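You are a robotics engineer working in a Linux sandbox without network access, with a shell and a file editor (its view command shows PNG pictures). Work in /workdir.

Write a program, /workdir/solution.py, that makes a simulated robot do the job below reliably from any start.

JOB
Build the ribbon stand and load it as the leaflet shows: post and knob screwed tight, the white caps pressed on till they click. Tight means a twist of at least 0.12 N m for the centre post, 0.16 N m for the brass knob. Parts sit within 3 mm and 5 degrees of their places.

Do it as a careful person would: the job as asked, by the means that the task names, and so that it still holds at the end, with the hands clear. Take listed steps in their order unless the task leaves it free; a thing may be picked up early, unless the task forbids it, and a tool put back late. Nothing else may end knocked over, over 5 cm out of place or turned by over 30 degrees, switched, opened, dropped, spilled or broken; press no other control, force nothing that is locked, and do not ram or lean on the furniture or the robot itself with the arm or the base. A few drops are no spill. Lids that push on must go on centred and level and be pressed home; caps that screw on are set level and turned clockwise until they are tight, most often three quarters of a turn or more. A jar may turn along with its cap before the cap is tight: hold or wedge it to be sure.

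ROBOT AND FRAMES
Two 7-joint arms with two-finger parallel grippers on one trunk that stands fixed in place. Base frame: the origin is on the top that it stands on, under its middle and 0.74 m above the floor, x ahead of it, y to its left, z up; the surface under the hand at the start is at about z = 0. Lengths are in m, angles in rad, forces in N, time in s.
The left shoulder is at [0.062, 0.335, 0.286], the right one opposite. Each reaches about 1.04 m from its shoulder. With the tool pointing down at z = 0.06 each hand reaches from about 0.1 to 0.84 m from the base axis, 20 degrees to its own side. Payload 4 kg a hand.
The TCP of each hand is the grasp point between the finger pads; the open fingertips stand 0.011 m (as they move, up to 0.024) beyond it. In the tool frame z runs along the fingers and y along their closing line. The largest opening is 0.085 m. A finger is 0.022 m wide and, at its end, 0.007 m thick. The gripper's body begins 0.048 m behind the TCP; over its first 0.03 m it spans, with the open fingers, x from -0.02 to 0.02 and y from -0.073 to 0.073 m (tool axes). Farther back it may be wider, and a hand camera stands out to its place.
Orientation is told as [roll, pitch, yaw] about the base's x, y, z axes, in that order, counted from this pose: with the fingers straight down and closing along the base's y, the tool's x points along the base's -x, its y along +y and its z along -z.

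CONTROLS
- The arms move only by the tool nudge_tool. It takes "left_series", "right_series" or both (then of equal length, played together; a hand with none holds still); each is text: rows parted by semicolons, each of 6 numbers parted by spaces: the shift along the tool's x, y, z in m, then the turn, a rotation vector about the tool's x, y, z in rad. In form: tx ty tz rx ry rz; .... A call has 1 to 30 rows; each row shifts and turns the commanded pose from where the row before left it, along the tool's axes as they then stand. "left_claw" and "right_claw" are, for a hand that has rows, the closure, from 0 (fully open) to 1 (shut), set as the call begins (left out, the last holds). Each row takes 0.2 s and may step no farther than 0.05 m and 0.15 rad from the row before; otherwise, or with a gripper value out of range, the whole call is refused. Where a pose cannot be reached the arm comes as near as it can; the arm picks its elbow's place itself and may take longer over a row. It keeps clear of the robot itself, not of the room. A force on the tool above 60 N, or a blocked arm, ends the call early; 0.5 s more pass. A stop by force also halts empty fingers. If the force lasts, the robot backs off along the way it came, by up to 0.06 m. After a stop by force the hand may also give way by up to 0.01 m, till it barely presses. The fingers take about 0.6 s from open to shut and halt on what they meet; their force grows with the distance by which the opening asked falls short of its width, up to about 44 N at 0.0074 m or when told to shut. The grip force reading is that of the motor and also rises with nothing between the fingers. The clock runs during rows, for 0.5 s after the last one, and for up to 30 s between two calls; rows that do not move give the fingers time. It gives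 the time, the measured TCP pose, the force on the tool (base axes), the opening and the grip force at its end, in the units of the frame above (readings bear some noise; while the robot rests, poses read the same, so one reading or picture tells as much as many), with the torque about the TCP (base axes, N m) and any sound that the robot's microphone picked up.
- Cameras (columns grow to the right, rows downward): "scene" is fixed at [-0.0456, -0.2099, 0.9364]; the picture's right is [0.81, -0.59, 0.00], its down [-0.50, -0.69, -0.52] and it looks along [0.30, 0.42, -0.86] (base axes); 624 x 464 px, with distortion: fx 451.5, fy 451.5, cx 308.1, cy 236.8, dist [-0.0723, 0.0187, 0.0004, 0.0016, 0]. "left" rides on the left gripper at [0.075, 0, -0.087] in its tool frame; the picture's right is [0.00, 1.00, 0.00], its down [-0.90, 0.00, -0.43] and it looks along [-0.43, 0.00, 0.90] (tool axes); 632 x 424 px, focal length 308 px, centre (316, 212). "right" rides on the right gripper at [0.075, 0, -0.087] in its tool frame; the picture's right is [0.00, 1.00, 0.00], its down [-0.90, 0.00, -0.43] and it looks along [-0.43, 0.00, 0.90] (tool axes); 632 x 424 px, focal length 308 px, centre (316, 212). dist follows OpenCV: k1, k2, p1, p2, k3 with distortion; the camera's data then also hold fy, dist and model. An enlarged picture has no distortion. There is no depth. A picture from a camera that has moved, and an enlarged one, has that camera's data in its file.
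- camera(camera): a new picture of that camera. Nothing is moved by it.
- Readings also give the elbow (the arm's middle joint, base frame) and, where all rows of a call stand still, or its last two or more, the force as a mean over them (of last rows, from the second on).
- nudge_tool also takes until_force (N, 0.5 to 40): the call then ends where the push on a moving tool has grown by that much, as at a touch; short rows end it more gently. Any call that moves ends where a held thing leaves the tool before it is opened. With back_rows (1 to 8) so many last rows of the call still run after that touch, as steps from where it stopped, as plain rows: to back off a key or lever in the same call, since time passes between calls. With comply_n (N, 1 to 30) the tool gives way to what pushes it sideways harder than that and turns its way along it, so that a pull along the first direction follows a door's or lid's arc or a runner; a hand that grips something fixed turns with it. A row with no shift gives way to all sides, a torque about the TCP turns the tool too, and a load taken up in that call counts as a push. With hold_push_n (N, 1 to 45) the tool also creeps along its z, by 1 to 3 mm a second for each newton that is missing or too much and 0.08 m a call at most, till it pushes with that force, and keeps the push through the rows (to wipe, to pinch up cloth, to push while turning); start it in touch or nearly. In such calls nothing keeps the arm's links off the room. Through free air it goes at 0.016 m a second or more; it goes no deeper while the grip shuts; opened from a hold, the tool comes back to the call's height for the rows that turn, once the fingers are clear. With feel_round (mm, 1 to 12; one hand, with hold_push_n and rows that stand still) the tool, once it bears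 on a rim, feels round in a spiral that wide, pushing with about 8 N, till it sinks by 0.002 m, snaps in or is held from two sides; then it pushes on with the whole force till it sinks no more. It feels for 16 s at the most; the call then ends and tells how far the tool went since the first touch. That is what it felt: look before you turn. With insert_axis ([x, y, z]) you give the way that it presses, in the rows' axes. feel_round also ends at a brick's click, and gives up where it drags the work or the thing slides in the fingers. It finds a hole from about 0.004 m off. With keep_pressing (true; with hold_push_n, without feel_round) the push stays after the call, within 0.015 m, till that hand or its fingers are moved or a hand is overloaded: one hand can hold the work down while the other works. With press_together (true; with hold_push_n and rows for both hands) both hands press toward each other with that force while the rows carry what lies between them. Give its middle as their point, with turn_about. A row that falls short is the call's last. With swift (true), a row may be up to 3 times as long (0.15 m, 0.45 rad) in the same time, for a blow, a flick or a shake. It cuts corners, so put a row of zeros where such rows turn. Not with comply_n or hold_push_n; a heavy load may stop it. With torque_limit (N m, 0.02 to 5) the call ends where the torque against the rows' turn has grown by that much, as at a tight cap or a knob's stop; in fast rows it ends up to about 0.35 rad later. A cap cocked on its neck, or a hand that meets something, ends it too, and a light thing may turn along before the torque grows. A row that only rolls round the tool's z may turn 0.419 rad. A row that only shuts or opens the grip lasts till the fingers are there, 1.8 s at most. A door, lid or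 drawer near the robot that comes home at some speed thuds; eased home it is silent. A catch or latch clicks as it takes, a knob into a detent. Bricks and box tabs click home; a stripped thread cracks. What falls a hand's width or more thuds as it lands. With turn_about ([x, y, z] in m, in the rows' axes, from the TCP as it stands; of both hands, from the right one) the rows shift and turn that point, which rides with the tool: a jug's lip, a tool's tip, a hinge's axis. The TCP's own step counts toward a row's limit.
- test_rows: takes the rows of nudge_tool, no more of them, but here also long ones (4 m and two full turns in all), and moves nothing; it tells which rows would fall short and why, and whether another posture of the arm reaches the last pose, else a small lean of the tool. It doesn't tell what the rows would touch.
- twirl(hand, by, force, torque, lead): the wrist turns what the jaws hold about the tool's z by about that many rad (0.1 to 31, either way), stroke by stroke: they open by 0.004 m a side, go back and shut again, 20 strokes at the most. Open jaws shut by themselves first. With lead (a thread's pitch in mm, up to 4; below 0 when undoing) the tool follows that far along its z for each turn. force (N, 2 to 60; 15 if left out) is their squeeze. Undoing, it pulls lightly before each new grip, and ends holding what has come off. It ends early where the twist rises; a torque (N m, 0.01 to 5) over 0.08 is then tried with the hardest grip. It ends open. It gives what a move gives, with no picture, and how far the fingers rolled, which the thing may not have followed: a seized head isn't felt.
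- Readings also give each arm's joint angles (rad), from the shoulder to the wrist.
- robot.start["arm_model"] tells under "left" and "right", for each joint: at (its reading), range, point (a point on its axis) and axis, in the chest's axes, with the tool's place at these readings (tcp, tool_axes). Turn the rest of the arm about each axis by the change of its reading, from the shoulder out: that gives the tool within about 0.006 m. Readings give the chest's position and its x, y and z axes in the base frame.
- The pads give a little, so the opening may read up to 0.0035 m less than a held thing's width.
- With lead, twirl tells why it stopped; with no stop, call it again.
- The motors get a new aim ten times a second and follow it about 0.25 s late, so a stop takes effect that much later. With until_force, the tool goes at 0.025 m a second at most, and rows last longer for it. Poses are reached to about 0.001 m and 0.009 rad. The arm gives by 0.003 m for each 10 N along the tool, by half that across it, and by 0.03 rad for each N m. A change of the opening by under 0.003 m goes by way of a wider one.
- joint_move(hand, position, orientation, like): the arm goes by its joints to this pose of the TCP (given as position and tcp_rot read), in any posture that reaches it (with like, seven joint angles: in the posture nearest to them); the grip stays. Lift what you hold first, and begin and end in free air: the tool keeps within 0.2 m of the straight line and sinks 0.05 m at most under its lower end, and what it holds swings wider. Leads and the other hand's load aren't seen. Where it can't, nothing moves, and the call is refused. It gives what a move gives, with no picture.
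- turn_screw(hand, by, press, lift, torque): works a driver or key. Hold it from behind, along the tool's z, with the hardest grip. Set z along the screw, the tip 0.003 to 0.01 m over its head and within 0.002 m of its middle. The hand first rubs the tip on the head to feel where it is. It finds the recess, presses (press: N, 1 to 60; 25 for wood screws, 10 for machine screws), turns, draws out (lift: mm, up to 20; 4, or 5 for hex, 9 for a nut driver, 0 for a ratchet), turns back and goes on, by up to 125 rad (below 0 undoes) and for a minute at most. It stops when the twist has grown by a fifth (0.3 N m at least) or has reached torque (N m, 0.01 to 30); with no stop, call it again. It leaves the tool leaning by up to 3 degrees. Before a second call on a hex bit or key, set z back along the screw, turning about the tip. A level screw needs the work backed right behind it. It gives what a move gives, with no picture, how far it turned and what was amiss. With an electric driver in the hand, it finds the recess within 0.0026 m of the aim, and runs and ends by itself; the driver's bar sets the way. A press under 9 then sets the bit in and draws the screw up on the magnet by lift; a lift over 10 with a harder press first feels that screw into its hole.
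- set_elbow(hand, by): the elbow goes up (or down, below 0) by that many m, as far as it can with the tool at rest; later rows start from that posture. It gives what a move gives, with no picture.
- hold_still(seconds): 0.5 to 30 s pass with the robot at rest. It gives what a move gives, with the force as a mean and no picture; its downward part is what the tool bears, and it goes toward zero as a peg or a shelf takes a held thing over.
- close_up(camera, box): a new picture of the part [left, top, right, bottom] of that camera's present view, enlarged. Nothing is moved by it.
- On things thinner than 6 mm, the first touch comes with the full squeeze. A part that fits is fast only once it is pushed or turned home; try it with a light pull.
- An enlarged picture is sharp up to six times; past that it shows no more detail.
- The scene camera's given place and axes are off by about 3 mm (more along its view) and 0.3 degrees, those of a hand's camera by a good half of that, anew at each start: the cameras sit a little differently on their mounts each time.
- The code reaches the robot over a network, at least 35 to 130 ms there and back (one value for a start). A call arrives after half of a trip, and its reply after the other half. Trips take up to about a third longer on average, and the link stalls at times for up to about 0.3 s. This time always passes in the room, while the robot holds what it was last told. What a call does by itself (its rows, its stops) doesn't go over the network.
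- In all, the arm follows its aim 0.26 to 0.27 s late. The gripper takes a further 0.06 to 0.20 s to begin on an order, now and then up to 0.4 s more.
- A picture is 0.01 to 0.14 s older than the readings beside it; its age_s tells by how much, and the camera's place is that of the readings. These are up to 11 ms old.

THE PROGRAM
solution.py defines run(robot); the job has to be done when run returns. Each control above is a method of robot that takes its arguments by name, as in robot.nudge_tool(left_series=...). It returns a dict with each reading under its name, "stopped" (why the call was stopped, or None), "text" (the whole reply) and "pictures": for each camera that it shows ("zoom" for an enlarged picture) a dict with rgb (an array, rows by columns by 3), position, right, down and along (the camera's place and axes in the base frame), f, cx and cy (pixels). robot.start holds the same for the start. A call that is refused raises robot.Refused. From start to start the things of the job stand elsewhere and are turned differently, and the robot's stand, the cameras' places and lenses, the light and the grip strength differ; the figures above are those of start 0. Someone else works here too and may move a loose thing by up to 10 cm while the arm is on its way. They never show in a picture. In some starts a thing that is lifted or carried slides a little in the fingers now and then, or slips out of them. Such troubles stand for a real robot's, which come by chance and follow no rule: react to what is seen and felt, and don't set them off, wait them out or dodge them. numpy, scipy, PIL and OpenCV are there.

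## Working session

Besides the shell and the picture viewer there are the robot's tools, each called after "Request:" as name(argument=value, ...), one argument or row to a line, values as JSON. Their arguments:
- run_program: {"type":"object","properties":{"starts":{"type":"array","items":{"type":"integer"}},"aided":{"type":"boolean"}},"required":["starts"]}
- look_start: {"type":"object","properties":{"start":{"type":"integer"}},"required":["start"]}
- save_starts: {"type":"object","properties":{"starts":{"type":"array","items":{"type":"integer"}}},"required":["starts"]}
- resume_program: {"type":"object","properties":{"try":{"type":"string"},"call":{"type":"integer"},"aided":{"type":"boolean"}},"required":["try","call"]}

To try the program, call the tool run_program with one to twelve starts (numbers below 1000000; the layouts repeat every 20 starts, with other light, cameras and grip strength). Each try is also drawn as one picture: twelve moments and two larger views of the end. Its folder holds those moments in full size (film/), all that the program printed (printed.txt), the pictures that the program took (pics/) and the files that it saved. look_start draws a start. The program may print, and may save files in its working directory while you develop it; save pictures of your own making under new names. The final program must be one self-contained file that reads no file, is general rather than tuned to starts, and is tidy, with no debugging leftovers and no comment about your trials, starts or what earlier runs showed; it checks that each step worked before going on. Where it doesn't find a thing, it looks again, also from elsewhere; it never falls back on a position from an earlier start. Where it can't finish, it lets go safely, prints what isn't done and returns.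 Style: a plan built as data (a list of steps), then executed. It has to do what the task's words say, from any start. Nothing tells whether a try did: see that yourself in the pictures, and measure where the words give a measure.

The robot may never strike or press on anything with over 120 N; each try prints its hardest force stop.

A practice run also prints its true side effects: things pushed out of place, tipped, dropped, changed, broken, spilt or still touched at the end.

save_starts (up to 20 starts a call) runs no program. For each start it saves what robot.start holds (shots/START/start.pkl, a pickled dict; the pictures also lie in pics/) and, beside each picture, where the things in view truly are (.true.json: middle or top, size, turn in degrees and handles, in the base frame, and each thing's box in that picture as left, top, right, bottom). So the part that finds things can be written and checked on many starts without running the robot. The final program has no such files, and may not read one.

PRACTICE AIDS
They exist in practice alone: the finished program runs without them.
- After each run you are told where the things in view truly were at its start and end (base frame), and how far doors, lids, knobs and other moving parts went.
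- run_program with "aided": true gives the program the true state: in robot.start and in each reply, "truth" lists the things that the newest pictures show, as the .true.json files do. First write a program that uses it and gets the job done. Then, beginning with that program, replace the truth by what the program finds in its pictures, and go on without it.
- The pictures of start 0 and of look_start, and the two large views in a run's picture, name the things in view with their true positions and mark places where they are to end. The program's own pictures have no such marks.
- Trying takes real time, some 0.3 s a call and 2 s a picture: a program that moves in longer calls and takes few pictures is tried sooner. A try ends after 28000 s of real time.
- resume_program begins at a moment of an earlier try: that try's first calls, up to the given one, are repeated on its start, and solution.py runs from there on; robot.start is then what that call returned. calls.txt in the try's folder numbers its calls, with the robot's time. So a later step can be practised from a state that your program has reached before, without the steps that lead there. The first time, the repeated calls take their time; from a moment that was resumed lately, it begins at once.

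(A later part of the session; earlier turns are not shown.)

```bash
cd /workdir && md5sum solution.py final_v30.py && ls runs/041_start909 && ls runs/041_start909/pics | tail -40 && tail -60 runs/041_start909/calls.txt | cut -c1-260 && cat runs/041_start909/printed.txt
```

```text
25f266c5c12019a6aca7e6df0dd498f5  solution.py
25f266c5c12019a6aca7e6df0dd498f5  final_v30.py
calls.txt
film
film.png
pics
printed.txt
solution.py
900_zoom.json
900_zoom.png
903_left.json
903_left.png
906_zoom.json
906_zoom.png
909_zoom.json
909_zoom.png
912_left.json
912_left.png
915_zoom.json
915_zoom.png
918_zoom.json
918_zoom.png
922_left.json
922_left.png
925_zoom.json
925_zoom.png
934_zoom.json
934_zoom.png
937_left.json
937_left.png
941_zoom.json
941_zoom.png
944_zoom.json
944_zoom.png
948_zoom.json
948_zoom.png
952_zoom.json
952_zoom.png
956_left.json
956_left.png
960_left.json
960_left.png
968_right.json
968_right.png
972_zoom.json
972_zoom.png
975_zoom.json
975_zoom.png
873 1508.9 s joint_move
874 1510.0 s hold_still
875 1510.1 s close_up
876 1513.5 s joint_move
877 1514.6 s hold_still
878 1514.7 s camera
879 1516.6 s joint_move
880 1518.4 s joint_move
881 1519.5 s hold_still
882 1519.6 s close_up
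883 1525.1 s joint_move
884 1526.3 s hold_still
885 1526.3 s close_up
886 1529.4 s joint_move
887 1531.1 s joint_move
888 1532.3 s hold_still
889 1532.3 s close_up
890 1534.1 s joint_move
891 1535.9 s joint_move
892 1537.1 s hold_still
893 1537.1 s close_up
894 1540.4 s joint_move
895 1542.3 s joint_move
896 1543.5 s hold_still
897 1543.5 s camera
898 1545.7 s joint_move
899 1548.9 s joint_move
900 1550.0 s hold_still
901 1550.1 s camera
902 1552.7 s joint_move
903 1555.1 s joint_move
904 1559.3 s joint_move
905 1563.5 s joint_move
906 1567.7 s joint_move
907 1570.4 s joint_move
908 1571.5 s hold_still
909 1571.6 s camera
910 1574.1 s joint_move
911 1576.3 s joint_move
912 1577.5 s hold_still
913 1577.5 s close_up
914 1578.4 s joint_move
915 1579.6 s hold_still
916 1579.6 s close_up
917 1582.5 s hold_still
918 1583.9 s nudge_tool
919 1586.4 s hold_still
920 1587.6 s nudge_tool
921 1590.3 s hold_still
922 1591.1 s nudge_tool
923 1593.6 s hold_still
924 1594.4 s nudge_tool
925 1597.0 s hold_still
926 1597.8 s nudge_tool
927 1600.4 s hold_still
928 1601.2 s nudge_tool
929 1603.7 s hold_still
930 1604.5 s nudge_tool
931 1607.2 s hold_still
932 1608.0 s nudge_tool
Setback: the brown plate slipped out of the fingers.
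Setback: the brown plate was not found.
Setback: the brown plate was not found.
Setback: the place cannot be seen.
Setback: the place cannot be seen.
Setback: the place cannot be seen.
Setback: the place cannot be seen.
Setback: the place cannot be seen.
Setback: the place cannot be seen.
Setback: the place cannot be seen.
Stopping, as the brown plate could not be mounted. Not mounted: brown plate, brass knob, white cap, white cap, white cap.
```

```bash
cd /workdir && wc -l src/* && cat src/00_head* src/50_arm* src/60_finder*
```

```text
   19 src/00_head.py
   76 src/10_geometry.py
  118 src/20_shapes.py
   43 src/25_hand.py
   63 src/27_plan.py
  210 src/30_vision.py
  101 src/40_room.py
  159 src/45_scene.py
  218 src/50_arm.py
  110 src/55_grasp.py
  239 src/60_finder.py
  216 src/65_handler.py
  186 src/70_job.py
 1758 total
"""Builds the ribbon stand and loads it as its leaflet shows.

PLAN lists the steps. For each, the hand cameras find the part, a hand fetches it (standing it
upright first if need be) and mounts it by touch, and a last look confirms that it sits right.
Lengths are in metres, angles in radians, forces in newtons.
"""
from contextlib import suppress
from dataclasses import dataclass
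from functools import cached_property, lru_cache
from itertools import islice, product
from typing import NamedTuple

import cv2
import numpy as np
from scipy.optimize import least_squares
from scipy.sparse.csgraph import dijkstra
from scipy.spatial.transform import Rotation


# ---------------------------------------------------------------- the arms

UPPER_ARM, FOREARM, HAND_LENGTH = 0.4208, 0.3143, 0.3095
STEADY = 0.6                # seconds for the hand to come to rest before a picture
HIGHEST = 0.3               # the TCP stays at or below this height
CLEARANCE = 0.015           # kept from all things on the way


class Arm:
    def __init__(self, robot, side):
        self.robot, self.side, self.sign = robot, side, 1 if side == 'left' else -1
        self.reply = robot.start
        chest = Pose(np.array(robot.start['chest position']), np.array(robot.start['chest axes']).T)
        first, second = robot.start['arm_model'][side]['point'][:2]
        self.shoulder = chest.world(at_height(first, second[2]))
        self.lens = Lens(np.full(3, 150, np.float32))
        self.part = self.held = None        # what it holds, and that part's pose in the tool's frame
        self.taken = None                   # that pose at the grasp, or just after the part last slid
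        self.clicked = False

    def reading(self, name):
        return np.array(self.reply[f'{self.side}_{name}'], float)

    @property
    def pose(self):
        return Pose(self.reading('position'), Rotation.from_euler('xyz', self.reading('tcp_rot')).as_matrix() @ DOWN)

    @property
    def width(self):
        return round(float(self.reading('gripper_width')), 3)

    def balls(self):
        hand = hand_balls(self.width)
        return hand if self.part is None else np.r_[hand, self.part.balls(self.held)]

    def rest(self, middle):
        """Where it waits, out of the way of work around this y."""
        aside = np.clip(middle - 0.6 - self.shoulder[1], 0.24 * self.sign, 0.24)
        return Pose(at_height(self.shoulder, 0.28) + 0.32 * toward(np.arcsin(aside / 0.32)), attitude(0.))

    def posture(self, pose):
        """The plain joint angles for this pose: the elbow up and the upper arm not twisted."""
        wrist = pose.world([0, 0, -HAND_LENGTH]) - self.shoulder
        reach, swing = np.linalg.norm(wrist), heading_of(wrist)
        elbow = np.arccos(np.clip((reach ** 2 - UPPER_ARM ** 2 - FOREARM ** 2) / (2 * UPPER_ARM * FOREARM), -1, 1))
        lift = np.arccos(wrist[2] / reach) - np.arctan2(FOREARM * np.sin(elbow), UPPER_ARM + FOREARM * np.cos(elbow))
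        hand = (turn(UP * swing) @ turn([0, lift + elbow, 0])).T @ pose.R
        twist, bend, roll = heading_of(hand[:, 2]), np.arccos(min(hand[2, 2], 1)), -heading_of(hand[2])
        return np.array([-self.sign * swing, lift, 0, elbow, self.sign * twist, bend, self.sign * roll])

    def poses_at(self, postures):
        """The hand's poses for a table of plain joint angles."""
        swing, lift, _, elbow, twist, bend, roll = (postures * [-self.sign, 1, 1, 1, self.sign, 1, self.sign]).T
        upper, fore = (Rotation.from_euler('ZY', np.c_[swing, pitch]) for pitch in (lift, lift + elbow))
        hand = fore * Rotation.from_euler('ZYZ', np.c_[twist, bend, roll + np.pi])
        places = self.shoulder + upper.apply(UP * UPPER_ARM) + fore.apply(UP * FOREARM) + hand.apply(UP * HAND_LENGTH)
        return list(map(Pose, places, hand.as_matrix()))

    def strain(self, pose):
        """A cost for working near the arm's limits; infinite beyond them."""
        swing, _, _, elbow, twist, bend, roll = np.abs(self.posture(pose))
        if swing > 2.2 or not 0.47 < elbow < 2.5 or twist > 1.9 or not 0.35 < bend < 1.95 or roll > 2.9:
            return np.inf
        if apart(np.linspace(self.shoulder, pose.world([0, 0, -HAND_LENGTH]), 20), MAST).min() < 0.085:
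            return np.inf
        return 0.1 * (roll / 2.75) ** 4 + 0.3 * max(0, 1 - elbow)

    def stopovers(self, end):
        """Poses above one end of a way, and farther out in the open, that the way may pass through."""
        outward = self.shoulder + 0.33 * toward(heading_of(end.p - self.shoulder))
        heights = [*np.arange(end.p[2] + 0.04, HIGHEST - 0.02, 0.05), HIGHEST]
        poses = [Pose(at_height(end.p, z), end.R) for z in heights]
        poses += [Pose(at_height(place, z), attitude(end.heading))
                  for place in (end.p, outward, (0.3, end.p[1])) for z in (0.14, 0.22, HIGHEST)]
        return [pose for pose in poses if self.strain(pose) < np.inf]

    def route(self, goal, blocks, room):
        """Postures between which straight moves of the joints lead to the goal, with this room to spare; or None."""
        balls, ends = self.balls(), (self.pose, goal)
        postures = np.array([self.posture(pose) for pose in (*ends, *self.stopovers(ends[0]), *self.stopovers(goal))])
        at_ends = [(end, gaps(end, balls, blocks) - 0.002) for end in ends]
        wanted = np.min([gaps(end.shifted(2 * room * UP), balls, blocks) - 0.004 for end in ends], 0).clip(max=room)

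        def is_clear(pose):
            allowed = [gap + 0.3 * np.linalg.norm(pose.p - end.p) for end, gap in at_ends]
            return (pose.world([0, 0, -HAND_LENGTH])[2] < HIGHEST + HAND_LENGTH + 0.02
                    and (gaps(pose, balls, blocks) >= np.min([wanted, *allowed], 0)).all())

        @lru_cache(None)
        def is_free(leg):
            poses = self.poses_at(np.linspace(*postures[list(leg)], int(lengths[leg] / 0.025) + 3)[1:-1])
            return all(map(is_clear, poses[4::9] + poses))

        lengths = np.linalg.norm((postures[:, None] - postures) * [1, 1, 1, 1, 0.7, 0.7, 0.3], axis=2)
        costs = lengths + 0.15
        while True:
            to_go, onward = dijkstra(costs, indices=1, return_predecessors=True)
            if to_go[0] == np.inf:
                return None
            way = [0]
            while way[-1] != 1:
                way.append(onward[way[-1]])
            blocked = next((leg for leg in zip(way, way[1:]) if not is_free(leg)), None)
            if blocked is None:
                return postures[way]
            costs[blocked] = costs[blocked[::-1]] = np.inf

    # -- moving

    def call(self, control, **arguments):
        """Runs a control; returns why it was stopped, if it was."""
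        try:
            self.reply = getattr(self.robot, control)(**arguments)
        except self.robot.Refused as refusal:
            raise NoWay(f'the robot refused a move ({refusal})') from refusal
        self.clicked |= any(sound in str(self.reply.get('heard')) for sound in ('snap', 'click'))
        if self.part is not None and self.width < self.part.kind.width - 0.007:
            lost, self.part, self.held = self.part, None, None
            lost.pose, lost.last_seen = None, self.pose.p
            raise Mishap(f'the {lost.name} slipped out of the fingers')
        return self.reply['stopped']

    def send(self, rows, **options):
        for first in range(0, len(rows), 30):
            series = ';'.join(' '.join(f'{x:.6f}' for x in row) for row in rows[first:first + 30])
            stopped = self.call('nudge_tool', **{self.side + '_series': series}, **options)
            if stopped:
                return stopped
        return None

    def shift(self, by):
        """Moves in a straight line through free air."""
        goal, count = self.pose.p + by, int(np.linalg.norm(by) / 0.02) + 1
        stopped = self.send([np.r_[by @ self.pose.R / count, 0, 0, 0]] * count)
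        if stopped or np.linalg.norm(self.pose.p - goal) > 0.015:
            raise Mishap(stopped or 'the hand fell short of its aim')

    def settle(self, goal, point=(0, 0, 0)):
        """Goes to a goal nearby so that a point of the tool's frame is closely in place, as seen from above."""
        aim = goal
        for _ in range(3):
            try:
                self.swing_to(aim, self.reading('joint angles'))
            except NoWay:           # close to the robot itself, only straight moves are allowed
                self.shift(goal.world(point) - self.pose.world(point))
            error = at_height(goal.world(point) - self.pose.world(point), 0)
            if np.linalg.norm(error) < 0.0007:
                break
            aim = aim.shifted(0.7 * error)

    def feel(self, by, force, step):
        """Goes straight until it meets that force; tells whether it did."""
        count = int(np.linalg.norm(by) / step) + 1
        return bool(self.send([np.r_[by @ self.pose.R / count, 0, 0, 0]] * count, until_force=force))

    def lower(self, depth, force, step=0.0015):
        return self.feel(-UP * max(depth, 0), force, step)

    def set_fingers(self, width):
        self.send([np.zeros(6)], **{self.side + '_claw': float(np.clip(1 - width / OPEN, 0, 1))})

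    def twirl(self, by, torque):
        return self.call('twirl', hand=self.side, by=by, force=20., torque=torque, lead=THREAD_PITCH)

    def snug(self, by):
        """Gives what is between the open fingers a slow turn, as twirl may end with a slight turn back."""
        width = self.width
        self.set_fingers(0.)
        self.send([[0, 0, 0, 0, 0, 0.02]] * round(by / 0.02), torque_limit=0.32)
        self.set_fingers(width)

    def swing_to(self, pose, like=None):
        """Goes by the joints, into the plain posture or one like the given."""
        like = self.posture(pose) if like is None else like
        stopped = self.call('joint_move', hand=self.side, position=pose.p.tolist(), like=like.tolist(),
                            orientation=Rotation.from_matrix(pose.R @ DOWN).as_euler('xyz').tolist())
        if stopped:
            raise Mishap(stopped)

    def untwist(self):
        """Turns the upper arm back, in small steps and with the hand in its place, where it has wandered round."""
        pose, now = self.pose, self.reading('joint angles')
        for share in np.linspace(0, 1, int(abs(now[2]) / 0.3 + 0.5) + 1)[1:]:
            self.swing_to(pose, now + share * wrapped(self.posture(pose) - now))

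    def swing_along(self, route, goal):
        """Passes through the postures of a route, in short moves that cannot stray from it."""
        self.untwist()
        stops = []
        for here, there in zip(route, route[1:]):
            stops += list(np.linspace(here, there, int((np.abs(there - here) / ([0.7] * 6 + [2.5])).max()) + 2)[1:])
        for pose, like in zip([*self.poses_at(np.array(stops))[:-1], goal], stops):
            self.swing_to(pose, like)

    # -- looking

    def picture(self, data):
        return Picture(data, self.lens, [self.pose.world(block) for block in finger_blocks(self.width)])

    def look(self):
        self.call('hold_still', seconds=STEADY)
        return self.picture(self.robot.camera(camera=self.side)['pictures'][self.side])

    def zoom(self, points, border):
        """An enlarged picture of these points with a border round them."""
        self.call('hold_still', seconds=STEADY)
        first = self.robot.start['pictures'][self.side]
        size = np.array(first['rgb'].shape[1::-1])
        seen = self.pose.carrying(CAMERA).local(points)
        depth = np.maximum(seen[:, 2:], 0.04)
        low, high = (size / 2 + first['f'] * (seen[:, :2] + side * border) / depth for side in (-1, 1))
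        box = np.r_[np.clip(low.min(0), 0, size - 40), np.clip(high.max(0), 40, size)]
        data = self.robot.close_up(camera=self.side, box=box.astype(int).tolist())['pictures']['zoom']
        shrink = min(1., 4500 * depth.mean() / data['f'])
        rgb = cv2.resize(np.asarray(data['rgb'], np.uint8), None, fx=shrink, fy=shrink, interpolation=cv2.INTER_AREA)
        return self.picture({**data, 'rgb': rgb, **{key: data[key] * shrink for key in ('f', 'cx', 'cy')}})


# ---------------------------------------------------------------- getting about and looking

BASE_SEEN = 0.06            # the support that is needed for the base, which its load partly hides
LYING_CLARITY = 0.65        # the share of a lying post's or peg's edges that a picture usually shows


class Looker:
    """Moves the hands about the table, one at a time, and finds things with their cameras."""

    def __init__(self, robot):
        self.arms = self.left, self.right = Arm(robot, 'left'), Arm(robot, 'right')
        self.scene = Scene([arm.shoulder for arm in self.arms])
        self.middle = (self.left.pose.p[1] + self.right.pose.p[1]) / 2      # the y of the workplace
        self.arm = None         # the arm at work; the other one is at rest

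    def blocks(self, arm, without=None):
        """All that is in this arm's way, including the other arm's resting hand and forearm."""
        other = self.right if arm is self.left else self.left
        hand = other.rest(self.middle).p
        span = (hand - other.shoulder) / 2
        forearm = Block(*(hand - span)[:2], 2., 0.05, heading_of(span), np.hypot(*span[:2]))
        return np.r_[self.scene.blocks(without), [Block(*hand[:2], 2., 0.11), forearm]]

    def use(self, arm):
        """Hands the work over to this arm, or to none; the arm that had it goes to rest."""
        if self.arm not in (arm, None):
            self.travel(self.arm.rest(self.middle))
        self.arm = arm

    def travel(self, goal, width=None):
        """Moves clear of everything; the fingers narrow to width before the move, or widen to it afterwards."""
        arm = self.arm
        sag = 0. if arm.part is None else 0.2 * arm.part.shape.height       # how far a held part may slide down
        routes = (arm.route(goal, self.blocks(arm, arm.part), room) for room in (CLEARANCE + sag, CLEARANCE / 2))
        route = next((route for route in routes if route is not None), None)
        if route is None:
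            raise NoWay('there is no free way for the hand')
        if width is not None and width < arm.width - 0.002:
            arm.set_fingers(width)
            return self.travel(goal)
        arm.swing_along(route, goal)
        if width is not None and width > arm.width + 0.002:
            arm.set_fingers(width)

    def viewpoints(self, arm, point, depth, earlier=(), heading=None):
        """Yields (cost, pose) for an open hand that sees the point from that depth, and from a new side."""
        heading = arm.pose.heading if heading is None else heading
        blocks, hiding, options = self.blocks(arm), self.sight_blocks(arm, point), []
        for spin, lean, x, y, back in product(wrapped(SPINS[::2]), (0, 0.4, -0.4), (0.01, 0.06), (0.07, -0.07),
                                              (0, 0.05, 0.1, 0.15)):
            R = attitude(heading + spin, lean)
            pose = Pose(point - R @ [x, y, depth + back], R)
            way = unit(pose.world(CAMERA.p) - point)
            alike = sum(max(0, way @ unit(picture.camera.p - point) - 0.8) for picture in earlier)
            options.append((0.2 * abs(spin) + 0.5 * abs(lean) + 4 * back + 6 * alike + 3 * max(0, 0.8 - way[2])
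                            + 0.3 * np.linalg.norm(pose.p - arm.reading('position')) + (pose.p[0] < MAST[0]), pose))
        for cost, pose in sorted(options, key=lambda option: option[0]):
            if (pose.p[2] <= HIGHEST and arm.strain(pose) < np.inf
                    and gaps(pose, hand_balls(OPEN), blocks).min() > 0.025
                    and in_sight(pose.world(CAMERA.p), point + 0.005 * UP, hiding)):
                yield cost, pose

    def sight_blocks(self, arm, point):
        """What could hide a thing at this point, grown so that all of a small thing stays in view."""
        blocks = self.blocks(arm)
        away = distances(at_height(point, 0), blocks)[0]
        blocks[:, 3] += np.clip(away - 0.015, 0, 0.012)
        return blocks[away > 0.002]

    def choose_eye(self, point, depth):
        """Changes to the other arm where that sees the point much better."""
        def cost(arm):
            return next(self.viewpoints(arm, point, depth), [np.inf])[0] + 0.4 * (arm is not self.arm)

        if cost(self.arm) > 0.7:
            self.use(min(sorted(self.arms, key=lambda arm: arm is not self.arm), key=cost))

    def go_and_see(self, point, depth, earlier=(), heading=None):
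        failed = []
        untried = (pose for _, pose in self.viewpoints(self.arm, point, depth, earlier, heading)
                   if not any(np.allclose(pose.R, bad.R) and apart(pose.p, bad.p) < 0.05 for bad in failed))
        for pose in islice(untried, 8):
            with suppress(NoWay):
                self.travel(pose, OPEN)
                return
            failed.append(pose)
        raise NoWay('the place cannot be seen')

    # -- the workplace

    def sweep(self, middle, x):
        """Pictures of the whole table from above; both arms end at rest."""
        pictures = []
        for arm in (self.right, self.left):
            for count in range(4):
                y = middle + 0.14 * (arm.sign * count - (arm is self.right))
                pose = Pose(np.array([x, y, HIGHEST]), attitude(np.pi / 2))
                if arm.strain(pose) < np.inf:
                    arm.swing_to(pose)
                    pictures.append(arm.look())
            arm.swing_to(arm.rest(self.middle))
        return pictures

    def survey(self):
        pictures = []
        for x, offset in ((0.32, 0.), (0.38, -0.04), (0.26, 0.05)):
            pictures += self.sweep(self.middle + offset, x)
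            for arm in self.arms:
                arm.lens.balance([picture for picture in pictures if picture.lens is arm.lens])
            try:
                self.scene.find_fixtures(pictures, [TopView(picture) for picture in pictures])
                break
            except Mishap as mishap:
                print(f'Looking again, as {mishap}.')
        else:
            raise Mishap('the workplace was not recognised')
        self.middle = self.scene.base.p[1]
        for arm in (self.right, self.left):
            self.use(arm)
            self.calibrate()
        views, truer = [TopView(picture) for picture in pictures], Scene([arm.shoulder for arm in self.arms])
        with suppress(Mishap):      # with the cameras calibrated, the same pictures tell the places more exactly
            truer.find_fixtures(pictures, views)
            truer.base, self.scene = self.scene.base, truer
        self.scene.find_parts(pictures, views)
        self.scene.find_clutter(views)

    def take_stock(self):
        """Makes sure of the parts that were not seen, or are hard to tell, from high up."""
        for part in self.scene.parts:
            if part.pose is None or part.shape is CAP:
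                with suppress(Mishap):
                    self.locate(part)

    def calibrate(self):
        """Learns how the camera sits on the hand, and just where the base is, from all round the base."""
        arm, rough, pictures = self.arm, self.scene.base, []
        outward = heading_of(rough.p - arm.shoulder)
        for spin, depth in ((-2.2, 0.09), (-0.8, 0.2), (0.6, 0.09), (2., 0.17)):
            self.go_and_see(rough.p, depth, pictures, outward - arm.sign * spin)
            pictures.append(arm.look())

        def base_for(x):
            arm.lens.error = Pose(0.002 * x[:3], turn(0.004 * x[3:6]))
            return Pose(rough.p + [*0.005 * x[6:8], 0], turn(UP * 0.02 * x[8]) @ rough.R)

        def misfits(x):
            return np.concatenate([0.3 * x] + [o.misfit(base_for(x), *e) / 0.0003 for o, e in zip(outlines, edges)])

        x = np.zeros(9)
        poses = [best_fit(BASE, [rough], [p], grid(0.001, 0.007, 0.007, 0.004), 0.0007, FLAT_SLACK).pose
                 for p in pictures]
        for reach in (0.001, 0.001, 0.0007):
            outlines = [Outline(BASE, pose, picture) for pose, picture in zip(poses, pictures)]
            edges = [outline.nearest_edges(reach) for outline in outlines]
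            x = least_squares(misfits, x, loss='soft_l1').x
            poses = [base_for(x)] * len(pictures)
        self.scene.base = base_for(x)

    def check_base(self):
        """Follows the base, which stands loose, from a hand that is over it."""
        base = self.scene.base
        picture = self.arm.zoom(circle(BASE_RADIUS, base.p), 0.005)
        near = best_fit(BASE, [base], [picture], grid(0.001, 0.004, 0.004), 0.0007, LEVEL_SLACK)
        if near.support > BASE_SEEN:
            slight = apart(near.pose.world(BASE.points), base.world(BASE.points)).max() < 0.002
            self.scene.move_base(base.part_way(near.pose, 0.4 if slight else 1.))     # a slight change is partly noise
        else:
            guesses = turned(base.p, heading_of(base.R[:, 0]) + np.arange(-1, 1.01, 0.08))
            far = best_fit(BASE, guesses, [self.arm.look()], grid(0.004, 0.11, 0.11), 0.002, LEVEL_SLACK)
            if far.support > max(BASE_SEEN, near.support + 2 * BASE_SEEN):
                self.scene.move_base(far.pose)

    # -- single parts

    def inspect(self, part, guesses, spread):
        """The part's pose near these guesses, from close pictures, and how clearly it shows (about 1 if it is there).

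        It is seen from two sides, and from up to four where that leaves doubt.
        """
        point, pictures, shape = guesses[0].p, [], part.shape
        depth = 0.06 + max(shape.height / 2, shape.radius) + spread
        ends = np.concatenate([part.ends(guess) for guess in guesses])
        step, keep = (0.004, 12) if spread > 0.02 else (0.002, 40 if shape.radius < 0.02 else 6)

        def view():
            self.go_and_see(point, depth, pictures)
            pictures.append(self.arm.zoom(ends, shape.radius + spread + 0.005))

        self.choose_eye(point, depth)
        view()
        for views in (2, 3, 4):
            view()
            fit = best_fit(shape, guesses, pictures, grid(step, spread, spread), step / 2, FREE_SLACK, keep=keep)
            if views > 2 and shape is not PLATE:
                askew = best_fit(shape, [Pose(fit.pose.p, R) for R in ALL_TILTS], pictures,
                                 grid(0.002, 0.006, 0.006, 0.008), 0.001, FREE_SLACK, keep=keep)
                fit = max(fit, askew, key=lambda f: f.support)
            pose, _, share = refined(shape, fit.pose, pictures, FREE_SLACK, 0.001)
            clarity = share / (LYING_CLARITY if part.is_long and pose.R[2, 2] < 0.9 else part.kind.clarity)
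            if not 0.4 < clarity < 0.85 - 0.1 * (views - 2):
                break
        return pose.overturned() if part.kind.reversible and pose.R[2, 2] < 0 else pose, clarity

    def measure(self, part, guesses, spread=0.012, needed=0.5):
        """Looks closely for the part near these guesses; tells whether it is there."""
        pose, clarity = self.inspect(part, guesses, spread)
        twins = [twin.pose for twin in self.scene.parts if twin is not part and twin.shape is part.shape]
        taken = any(twin is not None and np.linalg.norm(twin.p - pose.p) < 0.012 for twin in twins)
        part.pose = pose if clarity >= needed and not taken else None
        return part.pose is not None

    def locate(self, part):
        """Finds the part: where it is thought to be, then round there, then all over the table."""
        if part.pose is not None:
            part.last_seen = part.pose.p
            standing = part.is_long and part.pose.R[2, 2] > 0.9
            if self.measure(part, [part.pose] + ([] if standing else self.scene.resting_poses(part, part.pose.p))):
                return
        if not self.search(part, 0.7 if part.setbacks % 3 < 2 else 0.55):
            raise Mishap(f'the {part.name} was not found')

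    def search(self, part, needed):
        scene, tried = self.scene, []
        last_seen = at_height(scene.base.p if part.last_seen is None else part.last_seen, 0.02)
        around = last_seen + 0.1 * toward(np.arange(3) * 2.1 + part.setbacks)
        areas = [np.array([x, self.middle + y, 0.02]) for x in (0.15, 0.45) for y in np.arange(-0.55, 0.4, 0.18)]
        for area in [last_seen, *around, *sorted(areas, key=lambda a: apart(a, last_seen))]:
            with suppress(NoWay):
                self.choose_eye(area, 0.2)
                self.go_and_see(area, 0.2)
                for place in scene.sightings([TopView(self.arm.look())], part.colour, min(part.shape.radius, 0.03))[:2]:
                    if all(apart(place, other) > 0.01 + 0.03 * part.is_long for other in tried):
                        tried.append(place)
                        if self.measure(part, scene.resting_poses(part, place), 0.018 + 0.042 * part.is_long, needed):
                            return True
        return False
```

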